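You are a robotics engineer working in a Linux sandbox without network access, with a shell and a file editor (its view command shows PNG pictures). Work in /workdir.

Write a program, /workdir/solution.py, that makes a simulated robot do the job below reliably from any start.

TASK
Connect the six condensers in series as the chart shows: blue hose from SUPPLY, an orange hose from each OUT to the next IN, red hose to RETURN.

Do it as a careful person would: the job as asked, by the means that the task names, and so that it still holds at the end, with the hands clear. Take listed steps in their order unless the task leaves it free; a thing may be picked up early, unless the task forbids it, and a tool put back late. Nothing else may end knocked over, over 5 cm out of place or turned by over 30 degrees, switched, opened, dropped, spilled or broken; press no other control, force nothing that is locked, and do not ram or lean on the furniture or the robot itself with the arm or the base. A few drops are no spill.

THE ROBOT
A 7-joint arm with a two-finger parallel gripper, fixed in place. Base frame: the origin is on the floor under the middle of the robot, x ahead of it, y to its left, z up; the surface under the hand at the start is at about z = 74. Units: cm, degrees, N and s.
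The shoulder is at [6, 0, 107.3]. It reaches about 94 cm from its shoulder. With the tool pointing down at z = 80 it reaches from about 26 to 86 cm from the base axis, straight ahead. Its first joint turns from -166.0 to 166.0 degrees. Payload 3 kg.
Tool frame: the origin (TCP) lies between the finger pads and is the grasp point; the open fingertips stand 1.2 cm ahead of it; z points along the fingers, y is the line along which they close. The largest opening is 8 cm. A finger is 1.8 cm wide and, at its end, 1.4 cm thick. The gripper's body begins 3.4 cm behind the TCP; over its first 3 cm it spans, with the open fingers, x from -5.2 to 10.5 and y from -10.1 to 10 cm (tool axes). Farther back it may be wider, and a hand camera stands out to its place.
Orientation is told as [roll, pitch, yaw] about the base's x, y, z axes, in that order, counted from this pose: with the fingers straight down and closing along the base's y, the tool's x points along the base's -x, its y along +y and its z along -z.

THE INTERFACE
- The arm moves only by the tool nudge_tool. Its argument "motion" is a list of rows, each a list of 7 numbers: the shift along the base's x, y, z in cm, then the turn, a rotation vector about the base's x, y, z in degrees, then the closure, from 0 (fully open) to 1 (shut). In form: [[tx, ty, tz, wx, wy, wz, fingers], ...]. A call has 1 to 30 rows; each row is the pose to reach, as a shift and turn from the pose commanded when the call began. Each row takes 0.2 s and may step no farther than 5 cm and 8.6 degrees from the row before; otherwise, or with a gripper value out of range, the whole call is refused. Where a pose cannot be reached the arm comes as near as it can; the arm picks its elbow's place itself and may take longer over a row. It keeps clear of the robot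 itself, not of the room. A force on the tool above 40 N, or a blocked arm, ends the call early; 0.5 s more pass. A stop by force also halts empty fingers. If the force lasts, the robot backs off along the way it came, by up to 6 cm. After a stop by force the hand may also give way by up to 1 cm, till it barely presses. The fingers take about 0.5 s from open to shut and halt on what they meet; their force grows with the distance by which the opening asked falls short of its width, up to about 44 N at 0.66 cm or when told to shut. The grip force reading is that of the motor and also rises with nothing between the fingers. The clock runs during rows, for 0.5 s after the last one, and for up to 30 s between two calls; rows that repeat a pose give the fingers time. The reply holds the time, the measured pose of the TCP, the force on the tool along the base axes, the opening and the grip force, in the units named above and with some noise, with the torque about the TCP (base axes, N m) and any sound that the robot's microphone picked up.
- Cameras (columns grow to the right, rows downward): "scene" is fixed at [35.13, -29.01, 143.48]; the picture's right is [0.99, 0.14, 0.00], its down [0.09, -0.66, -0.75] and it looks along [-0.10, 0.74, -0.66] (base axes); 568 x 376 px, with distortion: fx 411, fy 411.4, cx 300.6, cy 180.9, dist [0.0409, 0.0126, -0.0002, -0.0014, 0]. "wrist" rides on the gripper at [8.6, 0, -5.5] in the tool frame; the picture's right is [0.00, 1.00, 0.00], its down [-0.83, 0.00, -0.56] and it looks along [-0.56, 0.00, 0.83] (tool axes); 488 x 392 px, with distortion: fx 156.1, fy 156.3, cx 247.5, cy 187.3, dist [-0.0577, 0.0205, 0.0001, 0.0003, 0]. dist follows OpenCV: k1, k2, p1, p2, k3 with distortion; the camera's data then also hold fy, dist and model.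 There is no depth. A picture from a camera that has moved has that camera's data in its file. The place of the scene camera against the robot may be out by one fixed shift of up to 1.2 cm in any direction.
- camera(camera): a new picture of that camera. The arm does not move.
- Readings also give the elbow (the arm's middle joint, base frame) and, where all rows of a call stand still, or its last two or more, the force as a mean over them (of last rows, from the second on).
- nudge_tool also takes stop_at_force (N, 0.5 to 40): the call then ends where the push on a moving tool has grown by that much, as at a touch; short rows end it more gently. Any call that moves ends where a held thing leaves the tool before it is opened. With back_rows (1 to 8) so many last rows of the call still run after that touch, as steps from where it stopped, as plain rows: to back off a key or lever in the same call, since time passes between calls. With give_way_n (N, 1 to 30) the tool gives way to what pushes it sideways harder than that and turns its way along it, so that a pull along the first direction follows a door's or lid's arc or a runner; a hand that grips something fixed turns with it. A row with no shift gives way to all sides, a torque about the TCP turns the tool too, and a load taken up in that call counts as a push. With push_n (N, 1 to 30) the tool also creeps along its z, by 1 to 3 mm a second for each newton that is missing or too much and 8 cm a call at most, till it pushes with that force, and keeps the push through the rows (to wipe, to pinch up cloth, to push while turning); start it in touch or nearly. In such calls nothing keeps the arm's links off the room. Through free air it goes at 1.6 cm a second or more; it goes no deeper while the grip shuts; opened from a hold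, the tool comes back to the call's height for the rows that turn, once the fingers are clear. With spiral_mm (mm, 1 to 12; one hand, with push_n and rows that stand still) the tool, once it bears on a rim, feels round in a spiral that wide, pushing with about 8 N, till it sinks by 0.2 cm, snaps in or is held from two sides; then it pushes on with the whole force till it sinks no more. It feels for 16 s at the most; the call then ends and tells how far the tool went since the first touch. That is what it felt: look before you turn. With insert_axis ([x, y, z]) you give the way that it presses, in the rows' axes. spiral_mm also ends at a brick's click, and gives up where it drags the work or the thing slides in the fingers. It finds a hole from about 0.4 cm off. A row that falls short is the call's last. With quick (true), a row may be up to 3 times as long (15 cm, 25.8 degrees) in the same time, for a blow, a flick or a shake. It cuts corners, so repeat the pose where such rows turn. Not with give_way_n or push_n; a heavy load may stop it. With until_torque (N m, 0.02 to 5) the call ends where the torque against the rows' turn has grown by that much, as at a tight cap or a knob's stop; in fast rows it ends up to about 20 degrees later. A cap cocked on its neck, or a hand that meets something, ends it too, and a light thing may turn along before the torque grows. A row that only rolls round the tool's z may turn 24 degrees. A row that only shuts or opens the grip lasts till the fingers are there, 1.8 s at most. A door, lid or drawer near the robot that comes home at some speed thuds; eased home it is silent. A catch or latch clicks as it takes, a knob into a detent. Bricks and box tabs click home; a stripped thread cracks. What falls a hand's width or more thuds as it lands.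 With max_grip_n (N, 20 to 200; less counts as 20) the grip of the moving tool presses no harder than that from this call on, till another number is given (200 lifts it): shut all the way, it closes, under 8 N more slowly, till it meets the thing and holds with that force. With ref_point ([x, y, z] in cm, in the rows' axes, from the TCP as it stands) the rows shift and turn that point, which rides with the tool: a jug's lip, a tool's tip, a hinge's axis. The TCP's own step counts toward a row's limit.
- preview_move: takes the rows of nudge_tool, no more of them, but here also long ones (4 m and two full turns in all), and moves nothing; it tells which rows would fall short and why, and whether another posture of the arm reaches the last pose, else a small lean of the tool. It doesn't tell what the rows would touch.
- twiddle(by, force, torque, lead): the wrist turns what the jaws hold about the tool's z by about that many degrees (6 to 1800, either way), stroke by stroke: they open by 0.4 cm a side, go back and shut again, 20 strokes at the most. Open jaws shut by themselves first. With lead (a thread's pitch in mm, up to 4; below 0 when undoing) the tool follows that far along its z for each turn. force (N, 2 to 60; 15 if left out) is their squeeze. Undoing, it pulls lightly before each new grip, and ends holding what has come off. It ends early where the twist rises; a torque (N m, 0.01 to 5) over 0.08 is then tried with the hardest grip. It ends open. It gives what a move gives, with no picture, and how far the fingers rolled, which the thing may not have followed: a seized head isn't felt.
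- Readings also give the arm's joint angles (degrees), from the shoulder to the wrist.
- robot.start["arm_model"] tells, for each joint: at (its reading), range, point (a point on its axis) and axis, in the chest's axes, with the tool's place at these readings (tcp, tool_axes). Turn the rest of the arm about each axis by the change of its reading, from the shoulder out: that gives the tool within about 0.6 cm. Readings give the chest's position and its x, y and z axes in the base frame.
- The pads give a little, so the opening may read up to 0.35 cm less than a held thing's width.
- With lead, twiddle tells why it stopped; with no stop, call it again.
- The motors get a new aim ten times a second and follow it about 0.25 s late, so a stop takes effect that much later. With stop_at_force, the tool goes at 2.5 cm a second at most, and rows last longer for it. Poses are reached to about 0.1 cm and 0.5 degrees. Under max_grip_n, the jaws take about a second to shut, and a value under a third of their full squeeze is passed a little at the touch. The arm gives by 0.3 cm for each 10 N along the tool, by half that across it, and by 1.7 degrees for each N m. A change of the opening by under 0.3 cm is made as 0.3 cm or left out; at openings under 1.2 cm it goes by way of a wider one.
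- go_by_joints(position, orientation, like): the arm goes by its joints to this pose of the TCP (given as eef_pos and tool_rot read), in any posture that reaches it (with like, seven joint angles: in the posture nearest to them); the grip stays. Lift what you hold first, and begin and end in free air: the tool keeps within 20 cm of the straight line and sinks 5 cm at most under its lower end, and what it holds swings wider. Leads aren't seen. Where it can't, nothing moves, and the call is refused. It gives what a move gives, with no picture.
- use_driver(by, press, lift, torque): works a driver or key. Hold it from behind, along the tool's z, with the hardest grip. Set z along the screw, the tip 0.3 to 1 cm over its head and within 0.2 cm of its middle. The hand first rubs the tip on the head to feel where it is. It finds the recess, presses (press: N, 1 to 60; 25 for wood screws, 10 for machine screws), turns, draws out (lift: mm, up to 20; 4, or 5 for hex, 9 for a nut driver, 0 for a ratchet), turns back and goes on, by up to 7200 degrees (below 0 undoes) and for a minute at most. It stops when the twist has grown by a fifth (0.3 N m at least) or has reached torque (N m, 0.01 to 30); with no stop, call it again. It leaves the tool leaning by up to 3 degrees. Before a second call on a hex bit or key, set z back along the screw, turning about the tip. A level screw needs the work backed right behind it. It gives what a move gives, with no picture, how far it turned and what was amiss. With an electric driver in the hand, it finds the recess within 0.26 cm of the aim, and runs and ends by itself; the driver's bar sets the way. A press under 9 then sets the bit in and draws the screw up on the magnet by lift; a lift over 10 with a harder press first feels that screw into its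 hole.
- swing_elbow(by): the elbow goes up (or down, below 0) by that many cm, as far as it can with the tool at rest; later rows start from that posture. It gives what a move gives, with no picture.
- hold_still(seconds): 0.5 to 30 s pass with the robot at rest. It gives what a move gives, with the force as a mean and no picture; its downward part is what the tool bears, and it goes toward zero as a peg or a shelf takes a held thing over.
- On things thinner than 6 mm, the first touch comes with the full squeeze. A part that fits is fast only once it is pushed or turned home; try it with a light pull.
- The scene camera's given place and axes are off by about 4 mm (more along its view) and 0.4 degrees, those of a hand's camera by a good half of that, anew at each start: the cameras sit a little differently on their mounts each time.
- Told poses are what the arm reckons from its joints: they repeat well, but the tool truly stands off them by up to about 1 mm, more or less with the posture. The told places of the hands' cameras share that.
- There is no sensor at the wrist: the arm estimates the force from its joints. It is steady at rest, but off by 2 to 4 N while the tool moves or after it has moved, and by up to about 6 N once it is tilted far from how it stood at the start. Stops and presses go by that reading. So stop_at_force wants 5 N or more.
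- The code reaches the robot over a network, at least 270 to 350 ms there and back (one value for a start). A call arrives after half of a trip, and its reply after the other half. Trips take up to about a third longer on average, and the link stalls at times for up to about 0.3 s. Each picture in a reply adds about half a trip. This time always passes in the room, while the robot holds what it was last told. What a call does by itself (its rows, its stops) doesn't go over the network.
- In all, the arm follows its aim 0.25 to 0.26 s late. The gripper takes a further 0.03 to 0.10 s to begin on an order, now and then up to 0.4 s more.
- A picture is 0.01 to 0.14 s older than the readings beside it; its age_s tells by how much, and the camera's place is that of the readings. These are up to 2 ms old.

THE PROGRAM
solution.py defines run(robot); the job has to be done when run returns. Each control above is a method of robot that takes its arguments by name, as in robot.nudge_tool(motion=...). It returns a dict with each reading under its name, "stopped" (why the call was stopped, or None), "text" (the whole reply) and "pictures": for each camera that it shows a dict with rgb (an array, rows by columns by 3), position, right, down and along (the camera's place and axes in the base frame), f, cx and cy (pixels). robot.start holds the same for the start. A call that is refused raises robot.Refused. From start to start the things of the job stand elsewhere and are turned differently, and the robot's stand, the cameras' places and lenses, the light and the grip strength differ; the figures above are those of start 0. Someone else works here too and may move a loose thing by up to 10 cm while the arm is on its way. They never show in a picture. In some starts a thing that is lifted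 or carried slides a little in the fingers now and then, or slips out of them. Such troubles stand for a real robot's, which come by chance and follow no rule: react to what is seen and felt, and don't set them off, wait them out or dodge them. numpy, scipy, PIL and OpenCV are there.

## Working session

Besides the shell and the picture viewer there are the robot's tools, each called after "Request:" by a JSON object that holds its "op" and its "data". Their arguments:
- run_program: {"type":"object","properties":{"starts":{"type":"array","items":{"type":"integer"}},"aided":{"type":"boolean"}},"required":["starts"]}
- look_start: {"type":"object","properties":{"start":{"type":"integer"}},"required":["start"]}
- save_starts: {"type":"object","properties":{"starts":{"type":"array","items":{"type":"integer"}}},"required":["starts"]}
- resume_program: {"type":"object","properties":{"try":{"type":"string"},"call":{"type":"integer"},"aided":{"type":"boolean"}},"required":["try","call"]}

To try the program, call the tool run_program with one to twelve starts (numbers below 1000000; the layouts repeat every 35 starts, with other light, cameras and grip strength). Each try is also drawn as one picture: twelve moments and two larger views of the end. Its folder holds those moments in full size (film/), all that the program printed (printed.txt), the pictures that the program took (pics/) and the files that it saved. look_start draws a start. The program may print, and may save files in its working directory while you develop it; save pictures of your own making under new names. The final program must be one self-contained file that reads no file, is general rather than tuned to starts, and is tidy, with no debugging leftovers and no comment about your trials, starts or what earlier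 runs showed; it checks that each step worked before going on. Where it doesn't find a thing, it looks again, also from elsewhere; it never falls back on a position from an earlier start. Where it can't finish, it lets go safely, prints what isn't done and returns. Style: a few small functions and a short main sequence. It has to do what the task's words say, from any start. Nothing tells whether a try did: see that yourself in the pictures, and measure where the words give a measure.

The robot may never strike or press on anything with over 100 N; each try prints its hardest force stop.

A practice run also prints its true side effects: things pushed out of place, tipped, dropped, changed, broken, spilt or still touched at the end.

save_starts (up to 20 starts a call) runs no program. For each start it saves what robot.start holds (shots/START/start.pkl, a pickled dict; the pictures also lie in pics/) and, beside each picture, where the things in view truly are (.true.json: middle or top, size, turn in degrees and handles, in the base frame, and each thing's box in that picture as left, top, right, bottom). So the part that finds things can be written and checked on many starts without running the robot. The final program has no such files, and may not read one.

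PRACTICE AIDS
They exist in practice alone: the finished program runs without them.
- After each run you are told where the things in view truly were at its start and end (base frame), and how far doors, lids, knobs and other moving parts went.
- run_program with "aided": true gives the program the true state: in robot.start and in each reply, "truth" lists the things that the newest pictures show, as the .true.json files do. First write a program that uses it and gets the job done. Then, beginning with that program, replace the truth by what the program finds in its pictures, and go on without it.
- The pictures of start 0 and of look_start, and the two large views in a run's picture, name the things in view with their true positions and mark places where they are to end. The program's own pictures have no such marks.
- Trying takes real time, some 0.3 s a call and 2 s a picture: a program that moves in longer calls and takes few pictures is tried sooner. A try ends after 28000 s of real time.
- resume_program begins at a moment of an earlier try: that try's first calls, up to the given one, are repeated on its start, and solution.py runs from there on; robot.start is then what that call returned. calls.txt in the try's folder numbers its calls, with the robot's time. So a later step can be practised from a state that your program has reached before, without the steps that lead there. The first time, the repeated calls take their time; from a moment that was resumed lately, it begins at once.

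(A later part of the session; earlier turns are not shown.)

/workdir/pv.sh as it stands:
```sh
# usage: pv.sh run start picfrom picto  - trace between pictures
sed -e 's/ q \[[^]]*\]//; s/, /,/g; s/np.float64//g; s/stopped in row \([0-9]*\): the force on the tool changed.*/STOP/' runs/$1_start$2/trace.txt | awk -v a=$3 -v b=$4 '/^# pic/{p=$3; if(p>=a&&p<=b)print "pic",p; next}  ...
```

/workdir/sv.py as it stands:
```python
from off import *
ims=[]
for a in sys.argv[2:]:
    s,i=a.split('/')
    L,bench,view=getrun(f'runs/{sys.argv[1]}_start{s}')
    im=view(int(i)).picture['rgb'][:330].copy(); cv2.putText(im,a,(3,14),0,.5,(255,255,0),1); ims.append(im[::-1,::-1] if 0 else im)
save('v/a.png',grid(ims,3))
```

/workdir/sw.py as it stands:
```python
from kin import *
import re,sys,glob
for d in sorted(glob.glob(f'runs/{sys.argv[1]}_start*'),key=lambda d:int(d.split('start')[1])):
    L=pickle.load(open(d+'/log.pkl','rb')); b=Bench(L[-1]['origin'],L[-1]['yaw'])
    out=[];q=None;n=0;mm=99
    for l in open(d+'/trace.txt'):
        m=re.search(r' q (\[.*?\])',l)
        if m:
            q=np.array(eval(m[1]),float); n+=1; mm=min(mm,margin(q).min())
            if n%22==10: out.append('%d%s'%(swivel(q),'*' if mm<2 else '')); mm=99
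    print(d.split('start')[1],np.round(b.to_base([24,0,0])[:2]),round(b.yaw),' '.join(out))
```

Request:
{"op": "run_program", "data": {"starts": [0,1,4,8,9,10,11,12,13,18,20,22], "aided": true}}

```text
start 0: the program ran to its end; ended at 1065 s after 552 calls; force stops 0; side effects: none; picture: runs/023_start0/film.png
truly, at the start (base frame, cm): blue hose middle [23.0, 48.5, 74.4]; hose coupling middle [15.0, 46.8, 74.6], turned -29.0 degrees; hose coupling middle [18.8, 44.6, 74.6], turned -29.0 degrees; orange hose middle [10.7, 61.5, 74.4]; hose coupling middle [2.4, 63.6, 74.6], turned -52.0 degrees; hose coupling middle [5.2, 60.1, 74.6], turned -51.0 degrees; orange hose middle [15.9, 55.0, 75.7]; hose coupling middle [9.1, 53.0, 74.7], turned -38.0 degrees; hose coupling middle [12.4, 50.3, 74.7], turned -42.0 degrees; orange hose middle [34.9, 26.7, 74.4]; hose coupling middle [30.3, 19.1, 74.6], turned -18.0 degrees; hose coupling middle [32.2, 18.0, 74.6], turned -29.0 degrees; orange hose middle [29.6, 45.9, 78.6]; hose coupling middle [24.3, 41.1, 74.7], turned -33.0 degrees; hose coupling middle [28.1, 38.8, 74.6], turned -33.0 degrees; orange hose middle [48.7, 16.4, 74.4]
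truly, at the end (base frame, cm): blue hose middle [14.0, 56.5, 80.1]; hose coupling middle [10.6, 57.9, 75.3], turned -26.0 degrees; hose coupling middle [19.5, 61.7, 80.1], turned -155.0 degrees; orange hose middle [9.6, 62.4, 74.4]; hose coupling middle [1.7, 64.0, 74.7], turned -48.0 degrees; hose coupling middle [4.0, 61.8, 74.7], turned -57.0 degrees; orange hose middle [9.0, 49.0, 75.7]; orange hose middle [34.9, 26.7, 74.4]; hose coupling middle [30.3, 19.1, 74.6], turned -18.0 degrees; hose coupling middle [32.2, 18.0, 74.6], turned -29.0 degrees; orange hose middle [29.7, 45.7, 78.5]; hose coupling middle [24.3, 41.1, 74.7], turned -33.0 degrees; hose coupling middle [28.0, 38.5, 74.7], turned -34.0 degrees; orange hose middle [48.7, 16.4, 74.4]; hose coupling middle [39.6, 14.9, 74.6], turned -67.0 degrees; hose coupling middle [41.3, 10.8, 74.6], turned -67.0 degrees
cap

start 1: the program ran to its end; ended at 1123 s after 610 calls; force stops 2, the hardest at 40 N; side effects: none; picture: runs/023_start1/film.png
truly, at the start (base frame, cm): blue hose middle [31.6, 49.1, 74.7]; hose coupling middle [25.7, 47.2, 74.6], turned -67.0 degrees; hose coupling middle [27.3, 43.2, 74.6], turned -68.0 degrees; orange hose middle [10.7, 60.4, 74.4]; hose coupling middle [2.9, 55.6, 74.6], turned -45.0 degrees; hose coupling middle [6.0, 52.5, 74.6], turned -45.0 degrees; orange hose middle [21.4, 47.5, 74.4]; hose coupling middle [14.6, 41.3, 74.6], turned -36.0 degrees; hose coupling middle [18.2, 38.7, 74.6], turned -37.0 degrees; orange hose middle [52.5, 28.5, 76.0]; hose coupling middle [49.1, 29.1, 74.6], turned -60.0 degrees; orange hose middle [36.5, 43.4, 74.6]; hose coupling middle [31.3, 40.7, 74.6], turned -40.0 degrees; hose coupling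 middle [34.8, 38.0, 74.6], turned -38.0 degrees; orange hose middle [54.1, 21.3, 74.6]; red hose middle [48.5, 35.0, 77.9]
truly, at the end (base frame, cm): blue hose middle [28.3, 62.5, 86.0]; hose coupling middle [27.8, 62.8, 79.8], turned -40.0 degrees; hose coupling middle [31.1, 59.5, 79.9], turned -37.0 degrees; orange hose middle [10.5, 60.5, 74.4]; hose coupling middle [2.9, 55.6, 74.7], turned -45.0 degrees; hose coupling middle [4.6, 53.7, 74.7], turned -55.0 degrees; orange hose middle [22.4, 50.0, 74.4]; hose coupling middle [16.3, 43.5, 74.6], turned -35.0 degrees; hose coupling middle [17.4, 42.6, 74.7], turned -50.0 degrees; orange hose middle [37.7, 47.0, 81.4]; hose coupling middle [35.1, 45.9, 76.5], turned -55.0 degrees; hose coupling middle [40.8, 49.3, 80.0], turned 11.0 degrees; orange hose middle [35.2, 56.1, 84.3]; hose coupling middle [33.3, 57.2, 79.9], turned -51.0 degrees; hose coupling middle [37.4, 57.4, 77.9], turned -28.0 degrees; orange hose middle [54.2, 20.9, 74.5]
cap

start 4: the program ran to its end; ended at 1019 s after 552 calls; force stops 2, the hardest at 40 N; side effects: bank hose orange4 a is still touched; bank hose blue0 is still touched; picture: runs/023_start4/film.png
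truly, at the start (base frame, cm): blue hose middle [58.3, 14.6, 74.4]; hose coupling middle [49.1, 15.5, 74.6], turned -81.0 degrees; hose coupling middle [49.8, 11.2, 74.6], turned -82.0 degrees; orange hose middle [69.4, 21.9, 76.7]; hose coupling middle [66.6, 30.2, 74.6], turned -127.0 degrees; hose coupling middle [64.1, 27.0, 74.7], turned -128.0 degrees; orange hose middle [59.2, 25.6, 74.4]; hose coupling middle [50.6, 29.9, 74.6], turned -89.0 degrees; hose coupling middle [50.7, 25.5, 74.6], turned -89.0 degrees; orange hose middle [68.6, -15.5, 74.7]; hose coupling middle [64.6, -10.3, 74.6], turned -106.0 degrees; hose coupling middle [63.4, -14.6, 74.6], turned -106.0 degrees; orange hose middle [68.5, 6.7, 76.4]; hose coupling middle [61.6, 8.3, 74.6], turned -84.0 degrees; hose coupling middle [62.0, 3.8, 74.7], turned -84.0 degrees; orange hose middle [64.1, -27.3, 74.4]
truly, at the end (base frame, cm): blue hose middle [73.9, 25.2, 86.9]; hose coupling middle [69.2, 25.1, 80.0], turned -92.0 degrees; hose coupling middle [69.7, 20.4, 80.0], turned -88.0 degrees; orange hose middle [63.9, 27.2, 76.4]; hose coupling middle [55.2, 26.9, 74.7], turned 64.0 degrees; hose coupling middle [57.1, 24.6, 74.9], turned 114.0 degrees; orange hose middle [57.4, 23.1, 74.4]; hose coupling middle [50.9, 29.9, 74.7], turned -110.0 degrees; hose coupling middle [49.9, 26.8, 74.7], turned -115.0 degrees; orange hose middle [76.1, 10.3, 79.1]; hose coupling middle [76.3, 16.4, 77.5], turned -98.0 degrees; orange hose middle [73.6, 13.0, 87.2]; hose coupling middle [74.3, 17.2, 82.1], turned -75.0 degrees; hose coupling middle [73.8, 11.8, 78.4], turned -59.0 degrees; orange hose middle [64.1, -27.3, 74.4]; hose coupling middle [56.8, -21.7, 74.6], turned -114.0 degrees
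cap

start 8: the program ran to its end; ended at 1018 s after 522 calls; force stops 0; side effects: none; picture: runs/023_start8/film.png
truly, at the start (base frame, cm): blue hose middle [68.5, 23.7, 74.4]; hose coupling middle [59.5, 25.5, 74.6], turned -87.0 degrees; hose coupling middle [59.7, 21.1, 74.6], turned -87.0 degrees; orange hose middle [64.4, 37.1, 74.4]; hose coupling middle [57.6, 42.0, 74.6], turned -127.0 degrees; hose coupling middle [54.9, 38.5, 74.6], turned -127.0 degrees; orange hose middle [72.7, 31.1, 75.8]; hose coupling middle [69.3, 33.5, 74.6], turned -102.0 degrees; hose coupling middle [68.3, 29.3, 74.6], turned -102.0 degrees; orange hose middle [71.8, -2.7, 74.4]; hose coupling middle [65.7, 1.0, 74.6], turned -102.0 degrees; hose coupling middle [64.8, -3.2, 74.6], turned -103.0 degrees; orange hose middle [71.1, 13.3, 76.5]; hose coupling middle [62.8, 16.5, 74.6], turned -94.0 degrees; hose coupling middle [62.5, 12.1, 74.6], turned -94.0 degrees; orange hose middle [72.2, -14.4, 74.7]
truly, at the end (base frame, cm): blue hose middle [79.8, 33.0, 88.8]; hose coupling middle [79.4, 30.6, 79.9], turned -82.0 degrees; orange hose middle [79.7, 26.5, 88.2]; hose coupling middle [79.2, 23.7, 79.9], turned -99.0 degrees; hose coupling middle [79.3, 27.2, 80.0], turned -98.0 degrees; orange hose middle [79.1, 17.3, 83.8]; hose coupling middle [79.2, 20.4, 79.9], turned 2.0 degrees; hose coupling middle [79.2, 16.7, 80.0], turned 20.0 degrees; orange hose middle [71.8, -2.7, 74.4]; hose coupling middle [65.7, 1.0, 74.6], turned -102.0 degrees; hose coupling middle [64.8, -3.2, 74.6], turned -103.0 degrees; orange hose middle [65.4, 19.9, 76.0]; hose coupling middle [55.1, 20.7, 74.7], turned -77.0 degrees; hose coupling middle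 [60.8, 11.2, 74.7], turned -49.0 degrees; orange hose middle [79.4, 9.8, 84.7]; hose coupling middle [79.2, 13.5, 79.9], turned -98.0 degrees
cap

start 9: the program ran to its end; ended at 1044 s after 545 calls; force stops 0; side effects: bank hose orange4 b is still touched; picture: runs/023_start9/film.png
truly, at the start (base frame, cm): blue hose middle [32.1, 56.4, 74.4]; hose coupling middle [23.8, 52.4, 74.6], turned -50.0 degrees; hose coupling middle [26.6, 49.0, 74.6], turned -50.0 degrees; orange hose middle [18.6, 69.0, 74.4]; hose coupling middle [10.2, 65.2, 74.6], turned -52.0 degrees; hose coupling middle [12.9, 61.7, 74.6], turned -52.0 degrees; orange hose middle [29.9, 64.5, 74.4]; hose coupling middle [27.3, 65.4, 74.7], turned -82.0 degrees; hose coupling middle [27.9, 61.0, 74.6], turned -81.0 degrees; orange hose middle [52.0, 39.4, 74.4]; hose coupling middle [43.9, 35.6, 74.6], turned -53.0 degrees; hose coupling middle [46.5, 32.1, 74.6], turned -53.0 degrees; orange hose middle [41.2, 56.8, 78.0]; hose coupling middle [38.0, 50.6, 74.7], turned -19.0 degrees; hose coupling middle [42.0, 49.1, 74.6], turned -21.0 degrees; orange hose middle [62.2, 32.1, 74.4]
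truly, at the end (base frame, cm): blue hose middle [32.7, 71.7, 88.8]; hose coupling middle [30.7, 72.8, 79.8], turned -54.0 degrees; hose coupling middle [34.1, 69.7, 79.9], turned -52.0 degrees; orange hose middle [18.6, 69.0, 74.4]; hose coupling middle [10.2, 65.2, 74.6], turned -52.0 degrees; hose coupling middle [12.9, 61.7, 74.6], turned -52.0 degrees; orange hose middle [27.9, 56.2, 74.9]; hose coupling middle [26.1, 57.4, 74.8], turned 43.0 degrees; hose coupling middle [25.1, 53.9, 74.8], turned 123.0 degrees; orange hose middle [52.0, 39.4, 74.4]; hose coupling middle [43.9, 35.6, 74.6], turned -53.0 degrees; hose coupling middle [46.5, 32.1, 74.6], turned -53.0 degrees; orange hose middle [42.2, 62.0, 88.3]; hose coupling middle [42.4, 65.7, 81.5], turned 10.0 degrees; hose coupling middle [39.4, 64.9, 82.2], turned 61.0 degrees; hose coupling middle [52.8, 31.6, 74.6], turned -65.0 degrees
cap

start 10: the program ran to its end; ended at 989 s after 494 calls; force stops 0; side effects: none; picture: runs/023_start10/film.png
truly, at the start (base frame, cm): blue hose middle [32.7, 60.0, 76.8]; hose coupling middle [24.0, 59.1, 74.6], turned -66.0 degrees; hose coupling middle [25.8, 55.0, 74.6], turned -66.0 degrees; orange hose middle [8.7, 76.1, 74.4]; hose coupling middle [1.8, 70.0, 74.6], turned -35.0 degrees; hose coupling middle [5.4, 67.5, 74.6], turned -35.0 degrees; orange hose middle [24.4, 72.0, 79.3]; hose coupling middle [19.4, 69.6, 74.6], turned -42.0 degrees; hose coupling middle [22.7, 66.7, 74.6], turned -42.0 degrees; orange hose middle [47.9, 38.8, 76.0]; hose coupling middle [47.8, 42.0, 74.7], turned -160.0 degrees; hose coupling middle [44.3, 41.0, 74.8], turned -161.0 degrees; orange hose middle [28.1, 54.7, 74.4]; hose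 coupling middle [19.0, 53.1, 74.6], turned -66.0 degrees; hose coupling middle [20.8, 49.1, 74.6], turned -67.0 degrees; orange hose middle [51.5, 32.7, 74.4]
truly, at the end (base frame, cm): blue hose middle [24.9, 72.7, 87.3]; hose coupling middle [25.3, 77.0, 79.9], turned -58.0 degrees; hose coupling middle [28.6, 73.8, 80.0], turned -38.0 degrees; orange hose middle [8.7, 76.1, 74.4]; hose coupling middle [1.8, 70.0, 74.6], turned -35.0 degrees; hose coupling middle [5.4, 67.5, 74.6], turned -35.0 degrees; orange hose middle [25.5, 75.6, 80.1]; hose coupling middle [22.0, 81.2, 74.9], turned -81.0 degrees; hose coupling middle [19.8, 72.2, 74.7], turned -92.0 degrees; orange hose middle [42.3, 35.8, 75.6]; hose coupling middle [43.0, 30.6, 74.7], turned 25.0 degrees; hose coupling middle [40.3, 36.6, 76.1], turned 83.0 degrees; orange hose middle [28.1, 54.7, 74.4]; hose coupling middle [18.9, 53.3, 74.7], turned -67.0 degrees; hose coupling middle [20.8, 49.1, 74.7], turned -67.0 degrees; orange hose middle [51.5, 32.7, 74.4]
cap

start 11: the program ran to its end; ended at 953 s after 496 calls; force stops 0; side effects: bank hose blue0 is still touched; picture: runs/023_start11/film.png
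truly, at the start (base frame, cm): blue hose middle [31.9, 54.4, 74.4]; hose coupling middle [23.5, 50.5, 74.6], turned -51.0 degrees; hose coupling middle [26.3, 47.1, 74.6], turned -51.0 degrees; orange hose middle [18.7, 64.7, 74.4]; hose coupling middle [10.1, 62.8, 74.6], turned -73.0 degrees; hose coupling middle [11.4, 58.6, 74.6], turned -73.0 degrees; orange hose middle [28.1, 64.4, 75.2]; hose coupling middle [23.2, 61.7, 74.6], turned -22.0 degrees; hose coupling middle [27.2, 59.9, 74.6], turned -24.0 degrees; orange hose middle [55.2, 42.7, 77.9]; hose coupling middle [47.7, 41.9, 74.6], turned -53.0 degrees; hose coupling middle [50.4, 38.4, 74.7], turned -53.0 degrees; orange hose middle [43.0, 52.6, 75.4]; hose coupling middle [38.5, 52.4, 74.6], turned -56.0 degrees; hose coupling middle [41.0, 48.8, 74.6], turned -53.0 degrees; orange hose middle [59.1, 35.0, 74.4]
truly, at the end (base frame, cm): blue hose middle [33.1, 72.7, 88.4]; hose coupling middle [29.9, 72.9, 79.8], turned -47.0 degrees; orange hose middle [18.7, 64.7, 74.4]; hose coupling middle [10.1, 62.8, 74.6], turned -72.0 degrees; hose coupling middle [11.4, 58.6, 74.7], turned -73.0 degrees; orange hose middle [27.1, 59.5, 75.3]; hose coupling middle [22.1, 59.3, 74.7], turned -42.0 degrees; hose coupling middle [24.0, 55.4, 74.7], turned -47.0 degrees; orange hose middle [55.2, 42.7, 77.9]; hose coupling middle [47.7, 41.9, 74.6], turned -53.0 degrees; hose coupling middle [50.4, 38.4, 74.7], turned -53.0 degrees; orange hose middle [39.2, 70.9, 78.6]; orange hose middle [59.1, 35.0, 74.4]; hose coupling middle [52.0, 33.1, 74.6], turned -65.0 degrees; hose coupling middle [53.9, 29.1, 74.6], turned -66.0 degrees; red hose middle [42.6, 42.7, 74.4]
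cap

start 12: the program ran to its end; ended at 1099 s after 595 calls; force stops 0; side effects: none; picture: runs/023_start12/film.png
truly, at the start (base frame, cm): blue hose middle [48.7, 39.9, 74.6]; hose coupling middle [44.0, 34.6, 74.6], turned -23.0 degrees; hose coupling middle [47.8, 32.8, 74.6], turned -25.0 degrees; orange hose middle [36.3, 45.0, 74.4]; hose coupling middle [27.0, 44.9, 74.6], turned -75.0 degrees; hose coupling middle [28.2, 40.5, 74.6], turned -75.0 degrees; orange hose middle [42.7, 45.3, 76.6]; hose coupling middle [34.2, 43.4, 74.6], turned -59.0 degrees; hose coupling middle [36.6, 39.5, 74.6], turned -59.0 degrees; orange hose middle [67.2, 18.9, 74.4]; hose coupling middle [59.5, 17.6, 74.6], turned -65.0 degrees; hose coupling middle [61.2, 13.7, 74.6], turned -66.0 degrees; orange hose middle [52.1, 31.6, 74.4]; hose coupling middle [43.7, 27.2, 74.6], turned -32.0 degrees; hose coupling middle [47.4, 24.9, 74.6], turned -32.0 degrees; orange hose middle [73.8, 11.5, 74.7]
truly, at the end (base frame, cm): blue hose middle [49.5, 50.5, 86.2]; hose coupling middle [46.7, 51.9, 79.8], turned -55.0 degrees; hose coupling middle [50.0, 48.6, 79.9], turned -52.0 degrees; orange hose middle [36.1, 44.9, 74.4]; hose coupling middle [27.0, 44.9, 74.7], turned -75.0 degrees; hose coupling middle [28.0, 40.4, 74.7], turned -75.0 degrees; orange hose middle [60.2, 31.7, 86.0]; hose coupling middle [59.3, 32.3, 75.9], turned -22.0 degrees; hose coupling middle [64.4, 33.3, 79.8], turned -33.0 degrees; orange hose middle [58.4, 40.1, 87.4]; hose coupling middle [57.0, 41.2, 79.8], turned -41.0 degrees; hose coupling middle [59.6, 38.4, 79.8], turned -39.0 degrees; orange hose middle [52.1, 31.6, 74.4]; hose coupling middle [43.7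, 27.2, 74.7], turned -32.0 degrees; hose coupling middle [47.4, 24.9, 74.7], turned -32.0 degrees; orange hose middle [53.9, 45.0, 83.0]
cap

start 13: the program ran to its end; ended at 978 s after 498 calls; force stops 0; side effects: none; picture: runs/023_start13/film.png
truly, at the start (base frame, cm): blue hose middle [30.7, 57.8, 74.4]; hose coupling middle [24.1, 56.2, 74.6], turned -38.0 degrees; hose coupling middle [27.3, 53.5, 74.6], turned -39.0 degrees; orange hose middle [16.2, 65.6, 74.4]; hose coupling middle [7.6, 62.1, 74.6], turned -54.0 degrees; hose coupling middle [10.2, 58.6, 74.6], turned -54.0 degrees; orange hose middle [21.8, 55.4, 74.4]; hose coupling middle [17.5, 48.9, 74.6], turned -43.0 degrees; hose coupling middle [20.7, 45.9, 74.6], turned -42.0 degrees; orange hose middle [51.5, 32.0, 74.4]; hose coupling middle [42.3, 31.3, 74.6], turned -71.0 degrees; hose coupling middle [43.7, 27.1, 74.6], turned -72.0 degrees; orange hose middle [36.6, 51.9, 75.5]; hose coupling middle [33.9, 50.0, 74.8], turned -23.0 degrees; hose coupling middle [37.8, 48.4, 74.6], turned -21.0 degrees; orange hose middle [59.0, 33.8, 77.6]
truly, at the end (base frame, cm): blue hose middle [28.9, 69.3, 85.3]; hose coupling middle [25.3, 71.7, 79.8], turned -41.0 degrees; hose coupling middle [28.7, 68.5, 79.9], turned -40.0 degrees; orange hose middle [16.2, 65.6, 74.4]; hose coupling middle [7.6, 62.1, 74.6], turned -54.0 degrees; hose coupling middle [10.2, 58.6, 74.6], turned -54.0 degrees; orange hose middle [31.5, 69.5, 79.2]; hose coupling middle [35.2, 63.2, 80.2], turned 13.0 degrees; hose coupling middle [33.7, 60.4, 79.5], turned -19.0 degrees; orange hose middle [51.5, 32.0, 74.4]; orange hose middle [31.9, 64.9, 82.7]; hose coupling middle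 [30.9, 66.3, 79.8], turned -65.0 degrees; hose coupling middle [33.7, 63.7, 79.9], turned -30.0 degrees; orange hose middle [59.0, 33.8, 77.6]; hose coupling middle [51.2, 32.1, 74.6], turned -52.0 degrees; red hose middle [36.9, 42.3, 74.4]
cap

start 18: the program ran to its end; ended at 989 s after 535 calls; force stops 0; side effects: none; picture: runs/023_start18/film.png
truly, at the start (base frame, cm): blue hose middle [40.4, 45.8, 74.4]; hose coupling middle [33.0, 41.7, 74.6], turned -32.0 degrees; hose coupling middle [36.7, 39.3, 74.6], turned -32.0 degrees; orange hose middle [33.9, 54.2, 77.1]; hose coupling middle [25.4, 56.0, 74.6], turned -80.0 degrees; hose coupling middle [26.1, 51.7, 74.7], turned -78.0 degrees; orange hose middle [28.5, 47.8, 74.4]; hose coupling middle [20.1, 44.0, 74.6], turned -52.0 degrees; hose coupling middle [22.8, 40.5, 74.6], turned -52.0 degrees; orange hose middle [59.8, 27.3, 75.0]; hose coupling middle [52.2, 23.5, 74.6], turned -48.0 degrees; hose coupling middle [55.1, 20.2, 74.6], turned -48.0 degrees; orange hose middle [47.2, 39.0, 75.2]; hose coupling middle [43.0, 37.6, 74.6], turned -54.0 degrees; hose coupling middle [45.6, 34.0, 74.6], turned -55.0 degrees; orange hose middle [60.6, 14.4, 74.4]
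truly, at the end (base frame, cm): blue hose middle [37.5, 60.3, 87.5]; hose coupling middle [34.5, 62.5, 79.8], turned -52.0 degrees; hose coupling middle [37.9, 59.3, 79.8], turned -51.0 degrees; orange hose middle [21.6, 49.5, 75.5]; hose coupling middle [13.5, 46.1, 74.8], turned -45.0 degrees; hose coupling middle [15.7, 43.4, 74.8], turned -47.0 degrees; orange hose middle [49.3, 46.6, 87.0]; hose coupling middle [47.6, 44.6, 77.1], turned -28.0 degrees; hose coupling middle [53.3, 45.0, 79.8], turned -34.0 degrees; orange hose middle [46.4, 50.5, 88.0]; hose coupling middle [45.3, 52.3, 79.9], turned -34.0 degrees; hose coupling middle [48.2, 49.7, 79.8], turned -36.0 degrees; orange hose middle [41.2, 55.0, 84.7]; hose coupling middle [40.2, 56.9, 79.9], turned 46.0 degrees; hose coupling middle [43.1, 54.7, 79.9], turned 44.0 degrees; orange hose middle [60.6, 14.4, 74.4]
cap

start 20: the program ran to its end; ended at 1044 s after 578 calls; force stops 0; side effects: none; picture: runs/023_start20/film.png
truly, at the start (base frame, cm): blue hose middle [40.3, 38.3, 74.4]; hose coupling middle [32.8, 33.4, 74.6], turned -34.0 degrees; hose coupling middle [36.4, 30.9, 74.6], turned -34.0 degrees; orange hose middle [26.1, 56.3, 74.4]; hose coupling middle [20.8, 48.8, 74.6], turned -21.0 degrees; hose coupling middle [24.9, 47.2, 74.6], turned -21.0 degrees; orange hose middle [35.5, 46.9, 76.2]; hose coupling middle [30.7, 46.5, 74.7], turned -55.0 degrees; hose coupling middle [33.2, 42.9, 74.7], turned -55.0 degrees; orange hose middle [61.6, 21.1, 74.4]; hose coupling middle [54.9, 20.3, 74.6], turned -52.0 degrees; hose coupling middle [57.5, 16.8, 74.6], turned -53.0 degrees; orange hose middle [47.2, 30.8, 74.4]; hose coupling middle [39.7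, 26.7, 74.6], turned -52.0 degrees; hose coupling middle [42.4, 23.2, 74.6], turned -52.0 degrees; orange hose middle [67.9, 13.0, 74.4]
truly, at the end (base frame, cm): blue hose middle [39.4, 52.4, 87.5]; hose coupling middle [36.5, 55.4, 79.8], turned -52.0 degrees; hose coupling middle [39.9, 52.0, 79.8], turned -50.0 degrees; orange hose middle [26.1, 56.4, 74.4]; hose coupling middle [20.8, 48.8, 74.7], turned -21.0 degrees; hose coupling middle [24.8, 47.3, 74.6], turned -23.0 degrees; orange hose middle [29.0, 45.7, 75.9]; hose coupling middle [24.3, 44.3, 74.6], turned -39.0 degrees; hose coupling middle [29.3, 40.5, 74.7], turned -30.0 degrees; orange hose middle [61.6, 21.1, 74.4]; hose coupling middle [54.9, 20.3, 74.6], turned -52.0 degrees; hose coupling middle [57.5, 16.8, 74.6], turned -53.0 degrees; orange hose middle [47.2, 30.8, 74.4]; hose coupling middle [39.7, 26.7, 74.6], turned -52.0 degrees; hose coupling middle [42.4, 23.2, 74.6], turned -52.0 degrees; orange hose middle [67.9, 13.0, 74.4]
cap

start 22: the program ran to its end; ended at 1087 s after 598 calls; force stops 0; side effects: none; picture: runs/023_start22/film.png
truly, at the start (base frame, cm): blue hose middle [55.9, 33.1, 74.4]; hose coupling middle [46.7, 34.1, 74.6], turned -82.0 degrees; hose coupling middle [47.3, 29.7, 74.6], turned -82.0 degrees; orange hose middle [53.7, 54.5, 74.4]; hose coupling middle [44.9, 57.3, 74.6], turned -94.0 degrees; hose coupling middle [44.6, 52.9, 74.6], turned -94.0 degrees; orange hose middle [64.0, 35.9, 77.4]; hose coupling middle [56.2, 37.5, 74.6], turned -91.0 degrees; hose coupling middle [56.1, 33.1, 74.6], turned -91.0 degrees; orange hose middle [57.4, 4.9, 76.0]; hose coupling middle [54.3, 7.7, 74.6], turned -106.0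 degrees; hose coupling middle [53.1, 3.5, 74.6], turned -106.0 degrees; orange hose middle [62.1, 23.5, 74.4]; hose coupling middle [55.0, 25.3, 74.6], turned -93.0 degrees; hose coupling middle [54.7, 20.9, 74.6], turned -94.0 degrees; orange hose middle [63.8, 0.7, 74.8]
truly, at the end (base frame, cm): blue hose middle [70.8, 43.5, 88.7]; hose coupling middle [70.0, 45.7, 79.8], turned -81.0 degrees; hose coupling middle [70.0, 41.0, 79.9], turned -79.0 degrees; orange hose middle [53.7, 54.5, 74.4]; hose coupling middle [44.9, 57.3, 74.6], turned -94.0 degrees; hose coupling middle [44.6, 52.9, 74.6], turned -94.0 degrees; orange hose middle [56.6, 43.6, 76.4]; hose coupling middle [48.6, 46.6, 74.7], turned -99.0 degrees; hose coupling middle [48.0, 41.4, 74.8], turned -95.0 degrees; orange hose middle [53.3, 8.9, 75.9]; hose coupling middle [49.0, 9.4, 74.7], turned -69.0 degrees; hose coupling middle [52.6, 4.3, 74.7], turned -44.0 degrees; orange hose middle [70.0, 36.5, 87.2]; hose coupling middle [69.9, 37.7, 79.8], turned -101.0 degrees; hose coupling middle [69.9, 33.9, 79.8], turned -91.0 degrees; orange hose middle [63.8, 0.7, 74.8]
cap
```

```bash
cd /workdir; python sm.py 023 | sed 's/ J[-0-9]*>[-0-9]*/j/g' | cut -c1-420; python sw.py 023; grep -h 'EV J' runs/023_start*/trace.txt | sort | uniq -c | sort -rn | head -8
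```

```text
== 0jj
 L0@119 D12 g19(0.77)H p0.S c(5.7,-4.5,-2.9|0.81) g27(0.2) c(5.7,-4.5,-3.0|0.65) g33(0.17) unplug!POP p0@@jjj.S unplug!POP D55 g62(0.76)H p0.S c(7.6,-4.8,-3.8|0.78) c(7.6,-4.8,-3.8|0.77) c(7.6,-4.8,-3.7|0.78) unplug!POP p0@@jjj.S c(5.0,-6.9,-3.8|0.6) g86(0.3) c(5.0,-7.0,-3.7|0.58) g92(0.25) unplug!POP g104(0.74)H p1.S unplug!POP p1@@.S END@2226
== 1jj
 L0@122 D12 g19(0.77)H p1.S c(-2.4,-4.5,-2.8|0.78) g27(0.75)H.S
 L2@686 D35 g42(0.85)H p2.S c(2.6,-4.3,-1.9|0.87) g50(0.88)H.S
 L4@1092 g59(0.87)H p4.S c(3.8,-3.4,1.2|0.77) g67(0.52) c(3.8,-3.4,1.2|0.76) g73(0.55)j c(3.8,-3.4,1.2|0.77) g79(0.53) unplug!40Nj c(3.4,-3.3,1.2|0.75) g85(0.52) unplug!40N c(3.0,-3.3,1.2|0.77) g91(0.47) unplug!POPjj V98:?###jH lost[] D104j D110 g117(0.72)j g124(0.74)HH p5@@@@jj.S END@2321
== 4jjj
 L0@136j D12 g19(0.77)H p0.S c(4.0,-4.2,-1.6|0.68) g27(0.84)H.S
 L2@657 D35j g42(0.87)HH p2.S c(4.2,-4.6,-2.1|0.84) g51(0.82)HH..... regripS
 L4@1138!POPj D60 V67:???? lost[2, 3] g74(0.86)H p3j. regrip!40N!40Nj g85(0.86)H p3j. regrip regripj fetch0 [] g101(0.86)H p2j END@2232
== 8jj
 L0@131 D12j g19(0.76)H p1.S c(-4.3,-4.2,-1.3|0.72) g27(0.72)H.S
 L2@676j D34 g41(0.85)H p2.S c(-6.3,-4.5,-2.9|0.84) g49(0.77)H.. regripS
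 L4@1167j D59 g66(0.86)H p5@@@@j.S c(0.1,-4.0,-0.2|0.76) g74(0.72) c(0.1,-4.0,-0.3|0.77) g80(0.73)H.S
 L6@1804j g88(0.86)H p6.S c(4.1,-3.0,1.3|0.75) g96(0.7)H.S
 L8@2124j END@2207
== 9jj
 L0@119 D12!slip g19(0.77)H p0j.S c(3.9,-4.2,-1.7|0.76) g27(0.83)H.S
 L2@554 D35 D41 g48(0.88)H p3@@@@. regripS c(1.1,-5.4,0.5|0.75) g56(0.71)H.....!slip unplugj!POP g71(0.87)H p2j.. regripS unplug!POP D89jjjjjjjj g96(0.87)H p3 END@2228
== 10jj
 L0@125 D12 D18 g25(0.78)H p0.S c(2.8,-4.5,-2.9|0.74) g33(0.15)j c(2.8,-4.6,-2.8|0.74) g39(0.83)H. regrip regrip. regrip regripS
 L2@1118jj g50(0.83)HHjjj D58jjjjj g65(0.88)H p3@@@@. regripS c(0.9,-4.4,-1.8|0.8)j c(0.9,-4.3,-1.8|0.78) c(0.9,-4.4,-1.8|0.77) unplug!POP D88 END@2202
== 11jj
 L0@124 g13(0.79)H p0..S c(4.4,-4.1,-1.6|0.78) g21(0.85)H.... regripS
 L2@494j D29 D35 g42(0.88)H p3@@@@.S c(2.7,-4.0,0.6|0.83) g50(0.7)H!POP..........j V60:??# lost[3] g67(0.87)H p3.................... END@2226
== 12jjj
 L0@123j D12jjj g19(0.79)H p0!slip g27(0.79)H p0.Sj c(1.5,-4.4,-2.6|0.7)jjj g35(0.32)jjjjjj c(1.5,-4.4,-2.6|0.81)jj g41(0.22) c(1.5,-4.4,-2.6|0.79)jj g47(0.16) unplug c(1.8,-4.4,-2.5|0.79)jj g53(0.79)H.S
 L2@989j D61 g68(0.88)HH p3@@@@jj.Sj c(0.7,-5.2,0.0|0.58)j g77(0.59)j c(0.2,-5.1,0.2|0.56) g83(0.59)j c(0.0,-4.2,0.6|0.6) g89(0.63)H.S
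 L4@1704j g97(0.87)H p5j.S c(-2.5,-4.4,-2.4|0.91) g105(0.9)H.S
 L6@1979 g114(0.87)H p7jjjjj.S END@2257
== 13jj
 L0@124 D12 g19(0.79)HH p1.S c(-0.4,-4.5,-2.9|0.82) g28(0.83)H.S
 L2@683 D36 D42 D48 g55(0.68)H p3@@@@.S c(-0.8,-4.1,0.5|0.59) g63(0.56)H.......... c(-0.9,-4.1,0.1|0.62)j g72(0.68)H. regrip regripS
 L4@1856 g80(0.86)H p4... regrip END@2275
== 18jj
 L0@122 D12 D18 g25(0.79)H p0.S c(4.0,-4.5,-2.8|0.77) g33(0.81)H.S
 L2@781 D41 g48(0.88)H p3@@@@.S c(-0.1,-4.2,-1.0|0.79) g56(0.84)H.S
 L4@1365 g64(0.33) g71(0.87)H p5.S c(-3.0,-4.5,-2.6|0.88) g79(0.89)H.. regripS
 L6@1794 g90(0.32) g97(0.86)H p7j.S c(-4.0,-4.3,-1.6|0.84)j END@2205
== 20jj
 L0@124 D12 g19(0.8)H p0.S c(3.6,-4.4,-2.5|0.82) g27(0.86)H c(4.6,-0.1,2.0|0.81) g35(0.87)H.S
 L2@680 D42 g49(0.87)HH D57 D63 g70(0.87)HHj g79(0.87)HH D87 g94(0.84)HH D102 g109(0.85)HH END@2204
== 22jj
 L0@126j D12 g19(0.8)H p1.S c(-4.4,-4.1,-1.5|0.67) g27(0.85)H.S
 L2@617j D35 D41 g48(0.85) D54j g61(0.87)HH g70(0.87)HH g79(0.87)HHj g88(0.87)HH g97(0.87)H p2.Sj c(1.3,-4.5,-2.9|0.89) g105(0.88)H.S
 L4@2028j g114(0.87)HH END@2210
0 [34. 48.] -44 -80 -71 -70 -74* -69 -96* -83* -57 -62 -63 -76* -56* -81* -65* -58* -66* -61 -60* -64
1 [45. 46.] -46 -81 -73 -66 -64 -56 -74 -64 -59* -69 -62* -47 -37 -65 -52 -64* -72 -56 -33 -42 -74
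4 [75.  1.] -89 44 66 54 54 68 42 60 67 68 69 62 79 50 56 58 58 63 63
8 [79. 11.] -91 53 46 55 65 58 56 69 55 41 49 46 61 53 55 46 55 54
9 [48. 57.] -43 -68 -70 -67 -66 -70 -68 -66 -71 -67 -55 -53 -63 -60 -64* -53 -51 40* -58*
10 [42. 60.] -45 -60 -69 -67 -69 -56* -62 -55 -53 -68 -33* -54 -55* -68 -54 -46 -47 -62
11 [48. 56.] -43 -67 -69 -52 -44 -76 -75 -70 -80 -65 -53 -53 -49 -64 -43 -53 -48 -48 -54
12 [63. 35.] -46 59 63 58 58 58* 36 49 40 58 50 33 55 38 53 58 50 64 58 49 63
13 [42. 55.] -44 -69 -72 -70 -63 -55 -73 -74 -77 -81 -72 -62 -56 -56 -61 -62 -71 -61*
18 [52. 46.] -43 -75 -75 -73 -71 -63 -68 -71 -70 -53 -60 -62 -56 -67 -57 -57 -52 -68
20 [53. 38.] -45 -76 -73 -68 -58 -48 -60 -56 -59 -53 -50 -51 -71 -65 -58 -58 -58 -50 -47
22 [70. 21.] -90 48 59 51 57 60 60 55 50 56 60 59 53 53 62 54 68 59 45 63
     15 # EV J63>59
     12 # EV J63>58
     11 # EV J-63>-60
     10 # EV J-63>-59
      6 # EV J63>60
      3 # EV J63>61
      3 # EV J63>40
      3 # EV J63>31
```

```bash
cd /workdir && W=170 sh pv.sh 023 0 26 28 | head -30; W=170 sh pv.sh 023 12 33 36 | head -50;  python sv.py 023 0/24 0/27 0/33 10/30 10/33 10/39 12/32 12/35 12/53
```

```text
pic 26
# grasp (0.12,[5.71,-5.16,-1.86],[0.01,0.44,-0.9],[-0.1,0.95,-0.31],2.7,True)
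t 240.0 [8.37,-12.97,13.0] e 0.06 0.1 F [-1,0,0] g 2.74 0  
t 241.5 [6.47,-13.01,12.0] e 0.07 0.4 F [-3,0,0] g 2.74 0  
t 243.3 [6.35,-11.81,0.27] e 0.07 0.3 F [-3,-2,0] g 2.74 0  
t 244.9 [5.97,-8.02,-0.83] e 0.11 0.4 F [-2,-2,0] g 2.74 0  
pic 27
# close [5.7,-4.52,-2.94] [0.34,-0.28,-0.9] -> [5.7,-4.52,-2.93] [0.36,-0.26,-0.9] [5.97,-4.43,-2.63] 0.2
t 247.2 [5.99,-8.01,-0.82] e 0.02 0.1 F [-2,-2,0] g 2.74 0  
t 249.4 [6.85,-15.53,1.63] e 0.10 0.1 F [-3,-2,0] g 2.74 0  
t 250.8 [6.82,-15.63,11.96] e 0.12 0.3 F [-2,-1,0] g 1.34 0  
t 253.4 [-8.64,-12.87,11.96] e 0.14 0.2 F [-4,-1,-1] g 1.34 0  
t 255.4 [-8.67,-10.59,7.53] e 0.10 0.2 F [-3,-1,0] g 1.34 0  
t 256.7 [-8.68,-10.5,7.54] e 0.05 0.4 F [-3,-1,0] g 1.34 0  
pic 28
t 258.9 [-0.3,-10.42,7.48] e 0.08 0.2 F [-4,-1,1] g 1.34 0  
pic 33
t 314.4 [8.25,-10.53,12.98] e 0.10 0.4 F [0,1,0] g 1.25 0  
pic 34
# grasp (0.06,[1.5,-4.77,-1.83],[-0.0,0.49,-0.87],[0.04,0.97,-0.25],2.6,False)
t 323.0 [8.32,-12.99,12.97] e 0.07 0.0 F [1,2,1] g 2.65 0  
# EV J63>59
t 324.6 [8.25,-12.99,12.97] e 0.01 0.1 F [0,1,0] g 2.65 0  
t 326.9 [1.22,-13.01,12.02] e 0.02 0.1 F [1,2,0] g 2.65 0  
# EV J43>24
t 326.9 [1.22,-13.01,12.02] e 0.02 0.1 F [1,2,0] g 2.65 0  
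# EV J63>24
t 326.9 [1.22,-13.01,12.02] e 0.02 0.1 F [1,2,0] g 2.65 0  
t 329.4 [1.15,-11.56,-0.1] e 0.06 0.1 F [1,2,0] g 2.65 0  
t 331.0 [1.39,-7.63,-1.03] e 0.06 0.0 F [0,1,0] g 2.65 0  
pic 35
# close [1.5,-4.37,-2.61] [-0.14,-0.25,-0.96] -> [1.5,-4.4,-2.61] [-0.13,-0.28,-0.95] [1.52,-4.62,-2.57] 0.32
t 333.3 [1.39,-7.63,-1.02] e 0.01 0.0 F [0,1,0] g 2.65 0  
t 335.6 [1.05,-15.39,0.97] e 0.03 0.1 F [0,2,0] g 2.65 0  
t 337.2 [1.07,-15.37,12.03] e 0.04 0.3 F [0,0,0] g 1.25 0  
# EV J41>19
t 337.2 [1.07,-15.37,12.03] e 0.04 0.3 F [0,0,0] g 1.25 0  
# EV J63>19
t 337.2 [1.07,-15.37,12.03] e 0.04 0.3 F [0,0,0] g 1.25 0  
t 340.0 [-8.7,-13.01,12.0] e 0.05 0.3 F [2,2,0] g 1.25 0  
# EV J63>31
t 340.0 [-8.7,-13.01,12.0] e 0.05 0.3 F [2,2,0] g 1.25 0  
t 341.7 [-8.57,-10.51,7.44] e 0.11 0.2 F [0,1,1] g 1.25 0  
t 342.9 [-8.7,-10.47,7.52] e 0.06 0.2 F [1,1,0] g 1.25 0  
# EV J63>36
t 342.9 [-8.7,-10.47,7.52] e 0.06 0.2 F [1,1,0] g 1.25 0  
pic 36
t 345.5 [-0.34,-10.5,7.55] e 0.05 0.2 F [0,2,1] g 1.25 0  
# EV J63>38
t 345.5 [-0.34,-10.5,7.55] e 0.05 0.2 F [0,2,1] g 1.25 0  
```

View /workdir/v/a.png

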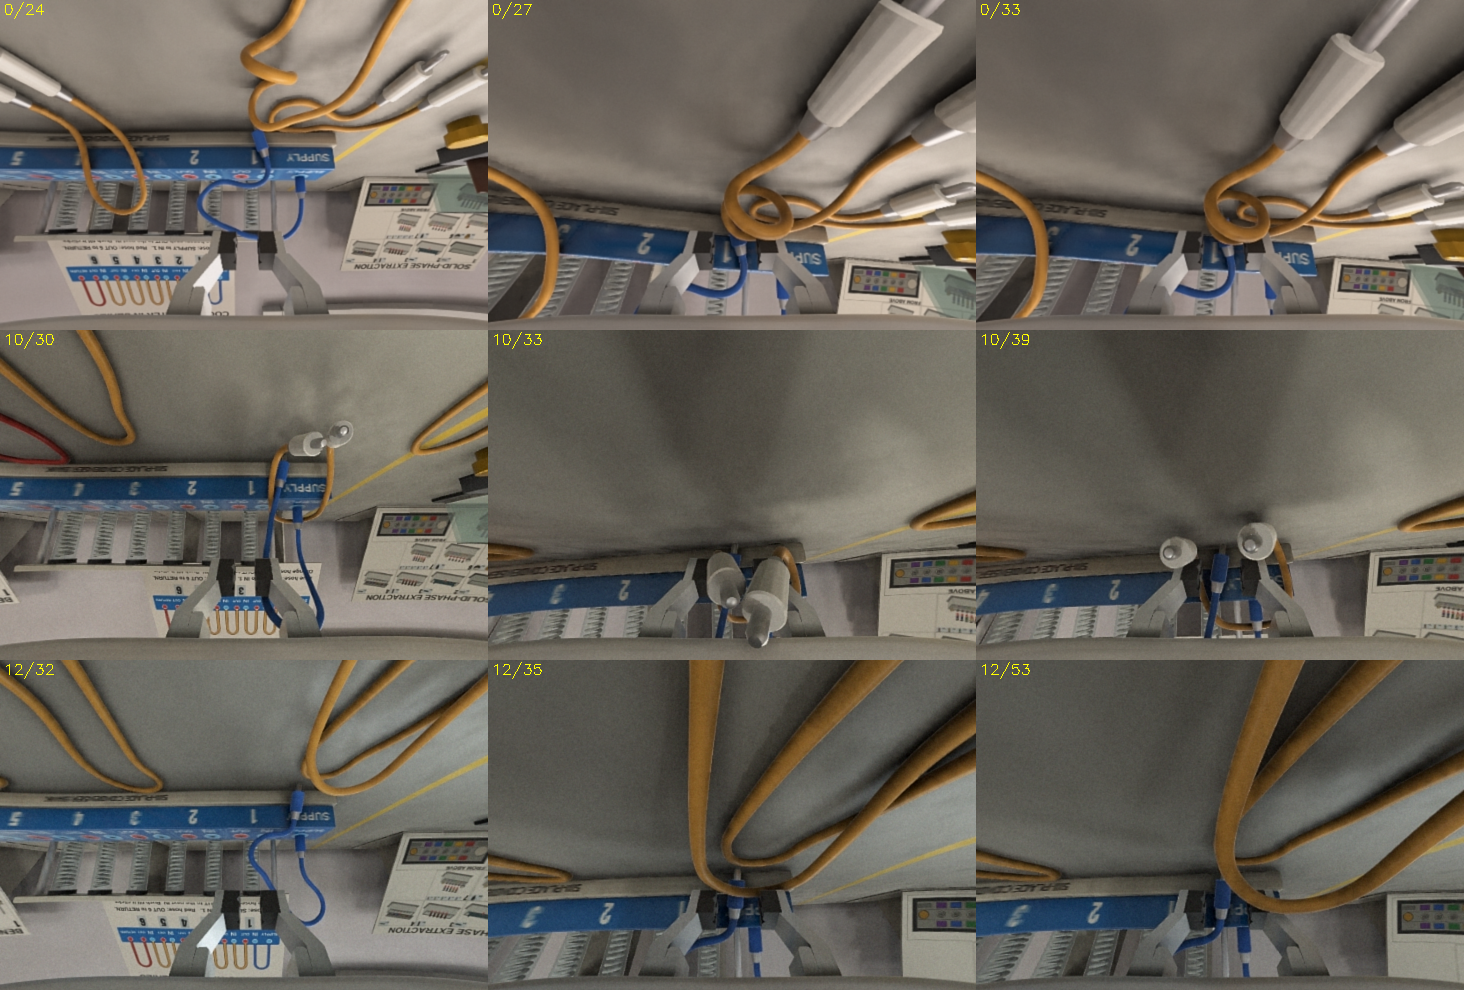

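```bash
cd /workdir && W=150 sh pv.sh 023 20 48 51 | head -42; grep -h 'held\|in hand' runs/023_start22/trace.txt | sed -n 7,24p; python sv.py 023 20/45 20/49 20/50 20/51 22/57 22/61 22/62 22/63 22/98
```

```text
pic 48
# choices [(12.71,False,[-6.0,-16.0,-4.0]),(7.01,False,[8.0,-15.0,-4.0]),(5.79,True,[8.0,-15.0,-4.0]),(12.46,False,[27.0,-18.0,-4.0]),(11.16,True,[27.
# grasp (1.1,[7.75,-14.72,-3.2],[-0.03,-0.65,-0.76],[-0.0,-0.08,-1.0],2.6,True)
t 412.5 [55.0,-16.99,13.01] e 0.01 0.1 F [-1,0,1] g 2.57 0  
t 414.4 [39.23,-16.14,12.67] e 0.09 0.2 F [1,0,0] g 2.57 0  
t 416.1 [23.54,-15.08,12.35] e 0.04 0.1 F [2,0,0] g 2.57 0  
t 418.7 [7.84,-14.13,11.99] e 0.08 0.3 F [4,1,0] g 2.57 0  
t 420.1 [7.82,-14.25,3.78] e 0.08 0.3 F [1,-1,2] g 2.57 0  
t 422.5 [7.73,-14.43,-0.14] e 0.10 0.3 F [2,-1,0] g 2.57 0  
pic 49
# close [7.73,-15.44,-4.05] [-0.04,-1.0,0.08] -> [7.47,-15.22,-4.16] [-0.14,-0.99,0.04] [7.45,-15.23,-3.94] 0.87
t 424.6 [7.51,-14.56,-1.48] e 0.10 0.3 F [2,-2,0] g 2.57 0  
t 426.0 [7.57,-14.52,-2.78] e 0.10 0.1 F [2,0,2] g 2.57 0  
t 428.1 [7.58,-14.49,-2.99] e 0.80 0.1 F [0,-2,1] g 2.57 0  STOP
# touch -0.3
t 429.3 [7.58,-14.49,-2.97] e 0.08 0.1 F [0,-2,1] g 2.57 0  
t 430.9 [7.59,-14.5,-2.94] e 0.03 0.4 F [0,-2,0] g 1.19 20  
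t 432.5 [7.58,-14.5,-2.94] e 0.01 0.1 F [1,-2,0] g 1.16 34  
# held [-0.18,0.0,1.41] [0.81,-0.0,0.59]
pic 50
# in hand [-0.18,0.0,1.41] [0.81,-0.0,0.59] -> [-1.2,-0.17,0.65] 49.8 1.03
t 434.6 [7.58,-14.5,-2.93] e 0.01 0.0 F [1,-2,0] g 2.57 0  
t 436.0 [7.73,-12.99,-1.53] e 0.07 0.1 F [1,-2,-1] g 2.57 0  
t 437.4 [7.77,-13.01,-2.72] e 0.03 0.0 F [1,-1,2] g 2.57 0  
t 440.4 [7.81,-12.97,-3.36] e 0.48 0.1 F [2,0,2] g 2.54 0  STOP
# touch 0.02
t 441.7 [7.82,-13.0,-3.22] e 0.05 0.1 F [2,-1,0] g 2.57 0  
t 443.3 [7.83,-12.99,-3.21] e 0.01 0.1 F [2,-1,0] g 1.22 19  
t 444.3 [7.82,-12.98,-3.21] e 0.01 0.0 F [2,-1,2] g 1.19 33  
# held [-0.04,0.0,1.24] [0.81,0.0,0.59]
pic 51
# in hand [-0.04,0.0,1.24] [0.81,0.0,0.59] -> [-0.96,-0.12,0.52] 51.19 1.03
t 446.4 [7.82,-12.98,-3.2] e 0.01 0.0 F [2,-1,0] g 2.57 0  
t 447.9 [7.82,-12.98,-3.2] e 0.00 0.0 F [2,-1,0] g 2.57 0  
t 449.8 [7.85,-12.76,4.74] e 0.08 0.1 F [1,0,0] g 2.57 0  
t 451.2 [7.88,-12.98,11.98] e 0.04 0.1 F [1,0,0] g 1.29 0  
t 452.9 [-5.03,-13.95,13.05] e 0.07 0.2 F [1,1,0] g 1.29 0  
t 453.9 [-5.03,-13.99,12.93] e 0.08 0.2 F [0,0,1] g 1.29 0  
t 455.1 [-5.01,-13.99,13.03] e 0.03 0.2 F [0,-1,0] g 1.29 0  
# held [-0.42, -0.0, 1.37] [0.74, -0.0, 0.67]
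# in hand [-0.42, -0.0, 1.37] [0.74, -0.0, 0.67] -> [-1.25, -0.19, 0.71] 45.76 1.03
# held [-0.33, -0.0, 1.41] [0.75, 0.0, 0.67]
# in hand [-0.33, -0.0, 1.41] [0.75, 0.0, 0.67] -> [-1.16, -0.18, 0.88] 46.22 1.03
# held [-0.15, 0.0, 1.13] [0.74, -0.0, 0.67]
# in hand [-0.15, 0.0, 1.13] [0.74, -0.0, 0.67] -> [-1.07, -0.18, 0.91] 51.01 1.03
# held [-0.08, -0.0, 1.06] [0.74, -0.0, 0.67]
# in hand [-0.08, -0.0, 1.06] [0.74, -0.0, 0.67] -> [-1.03, -0.2, 0.81] 49.79 1.03
# held [-0.28, -0.0, 1.23] [0.75, 0.0, 0.67]
# in hand [-0.28, -0.0, 1.23] [0.75, 0.0, 0.67] -> [-1.08, -0.15, 0.98] 48.53 1.03
# held [-0.29, -0.0, 1.25] [0.74, 0.0, 0.67]
# in hand [-0.29, -0.0, 1.25] [0.74, 0.0, 0.67] -> [-1.0, -0.2, 0.87] 45.1 1.03
# held [-0.39, -0.0, 1.42] [0.74, -0.0, 0.67]
# in hand [-0.39, -0.0, 1.42] [0.74, -0.0, 0.67] -> [-0.43, -0.2, 1.42] 45.88 1.03
# held [-0.38, -0.0, 1.4] [0.74, -0.0, 0.67]
# in hand [-0.38, -0.0, 1.4] [0.74, -0.0, 0.67] -> [-0.51, -0.26, 1.39] 49.06 1.03
# held [-0.08, -0.0, 1.07] [0.74, -0.0, 0.67]
# in hand [-0.08, -0.0, 1.07] [0.74, -0.0, 0.67] -> [-0.17, -0.17, 1.11] 46.87 1.03
```

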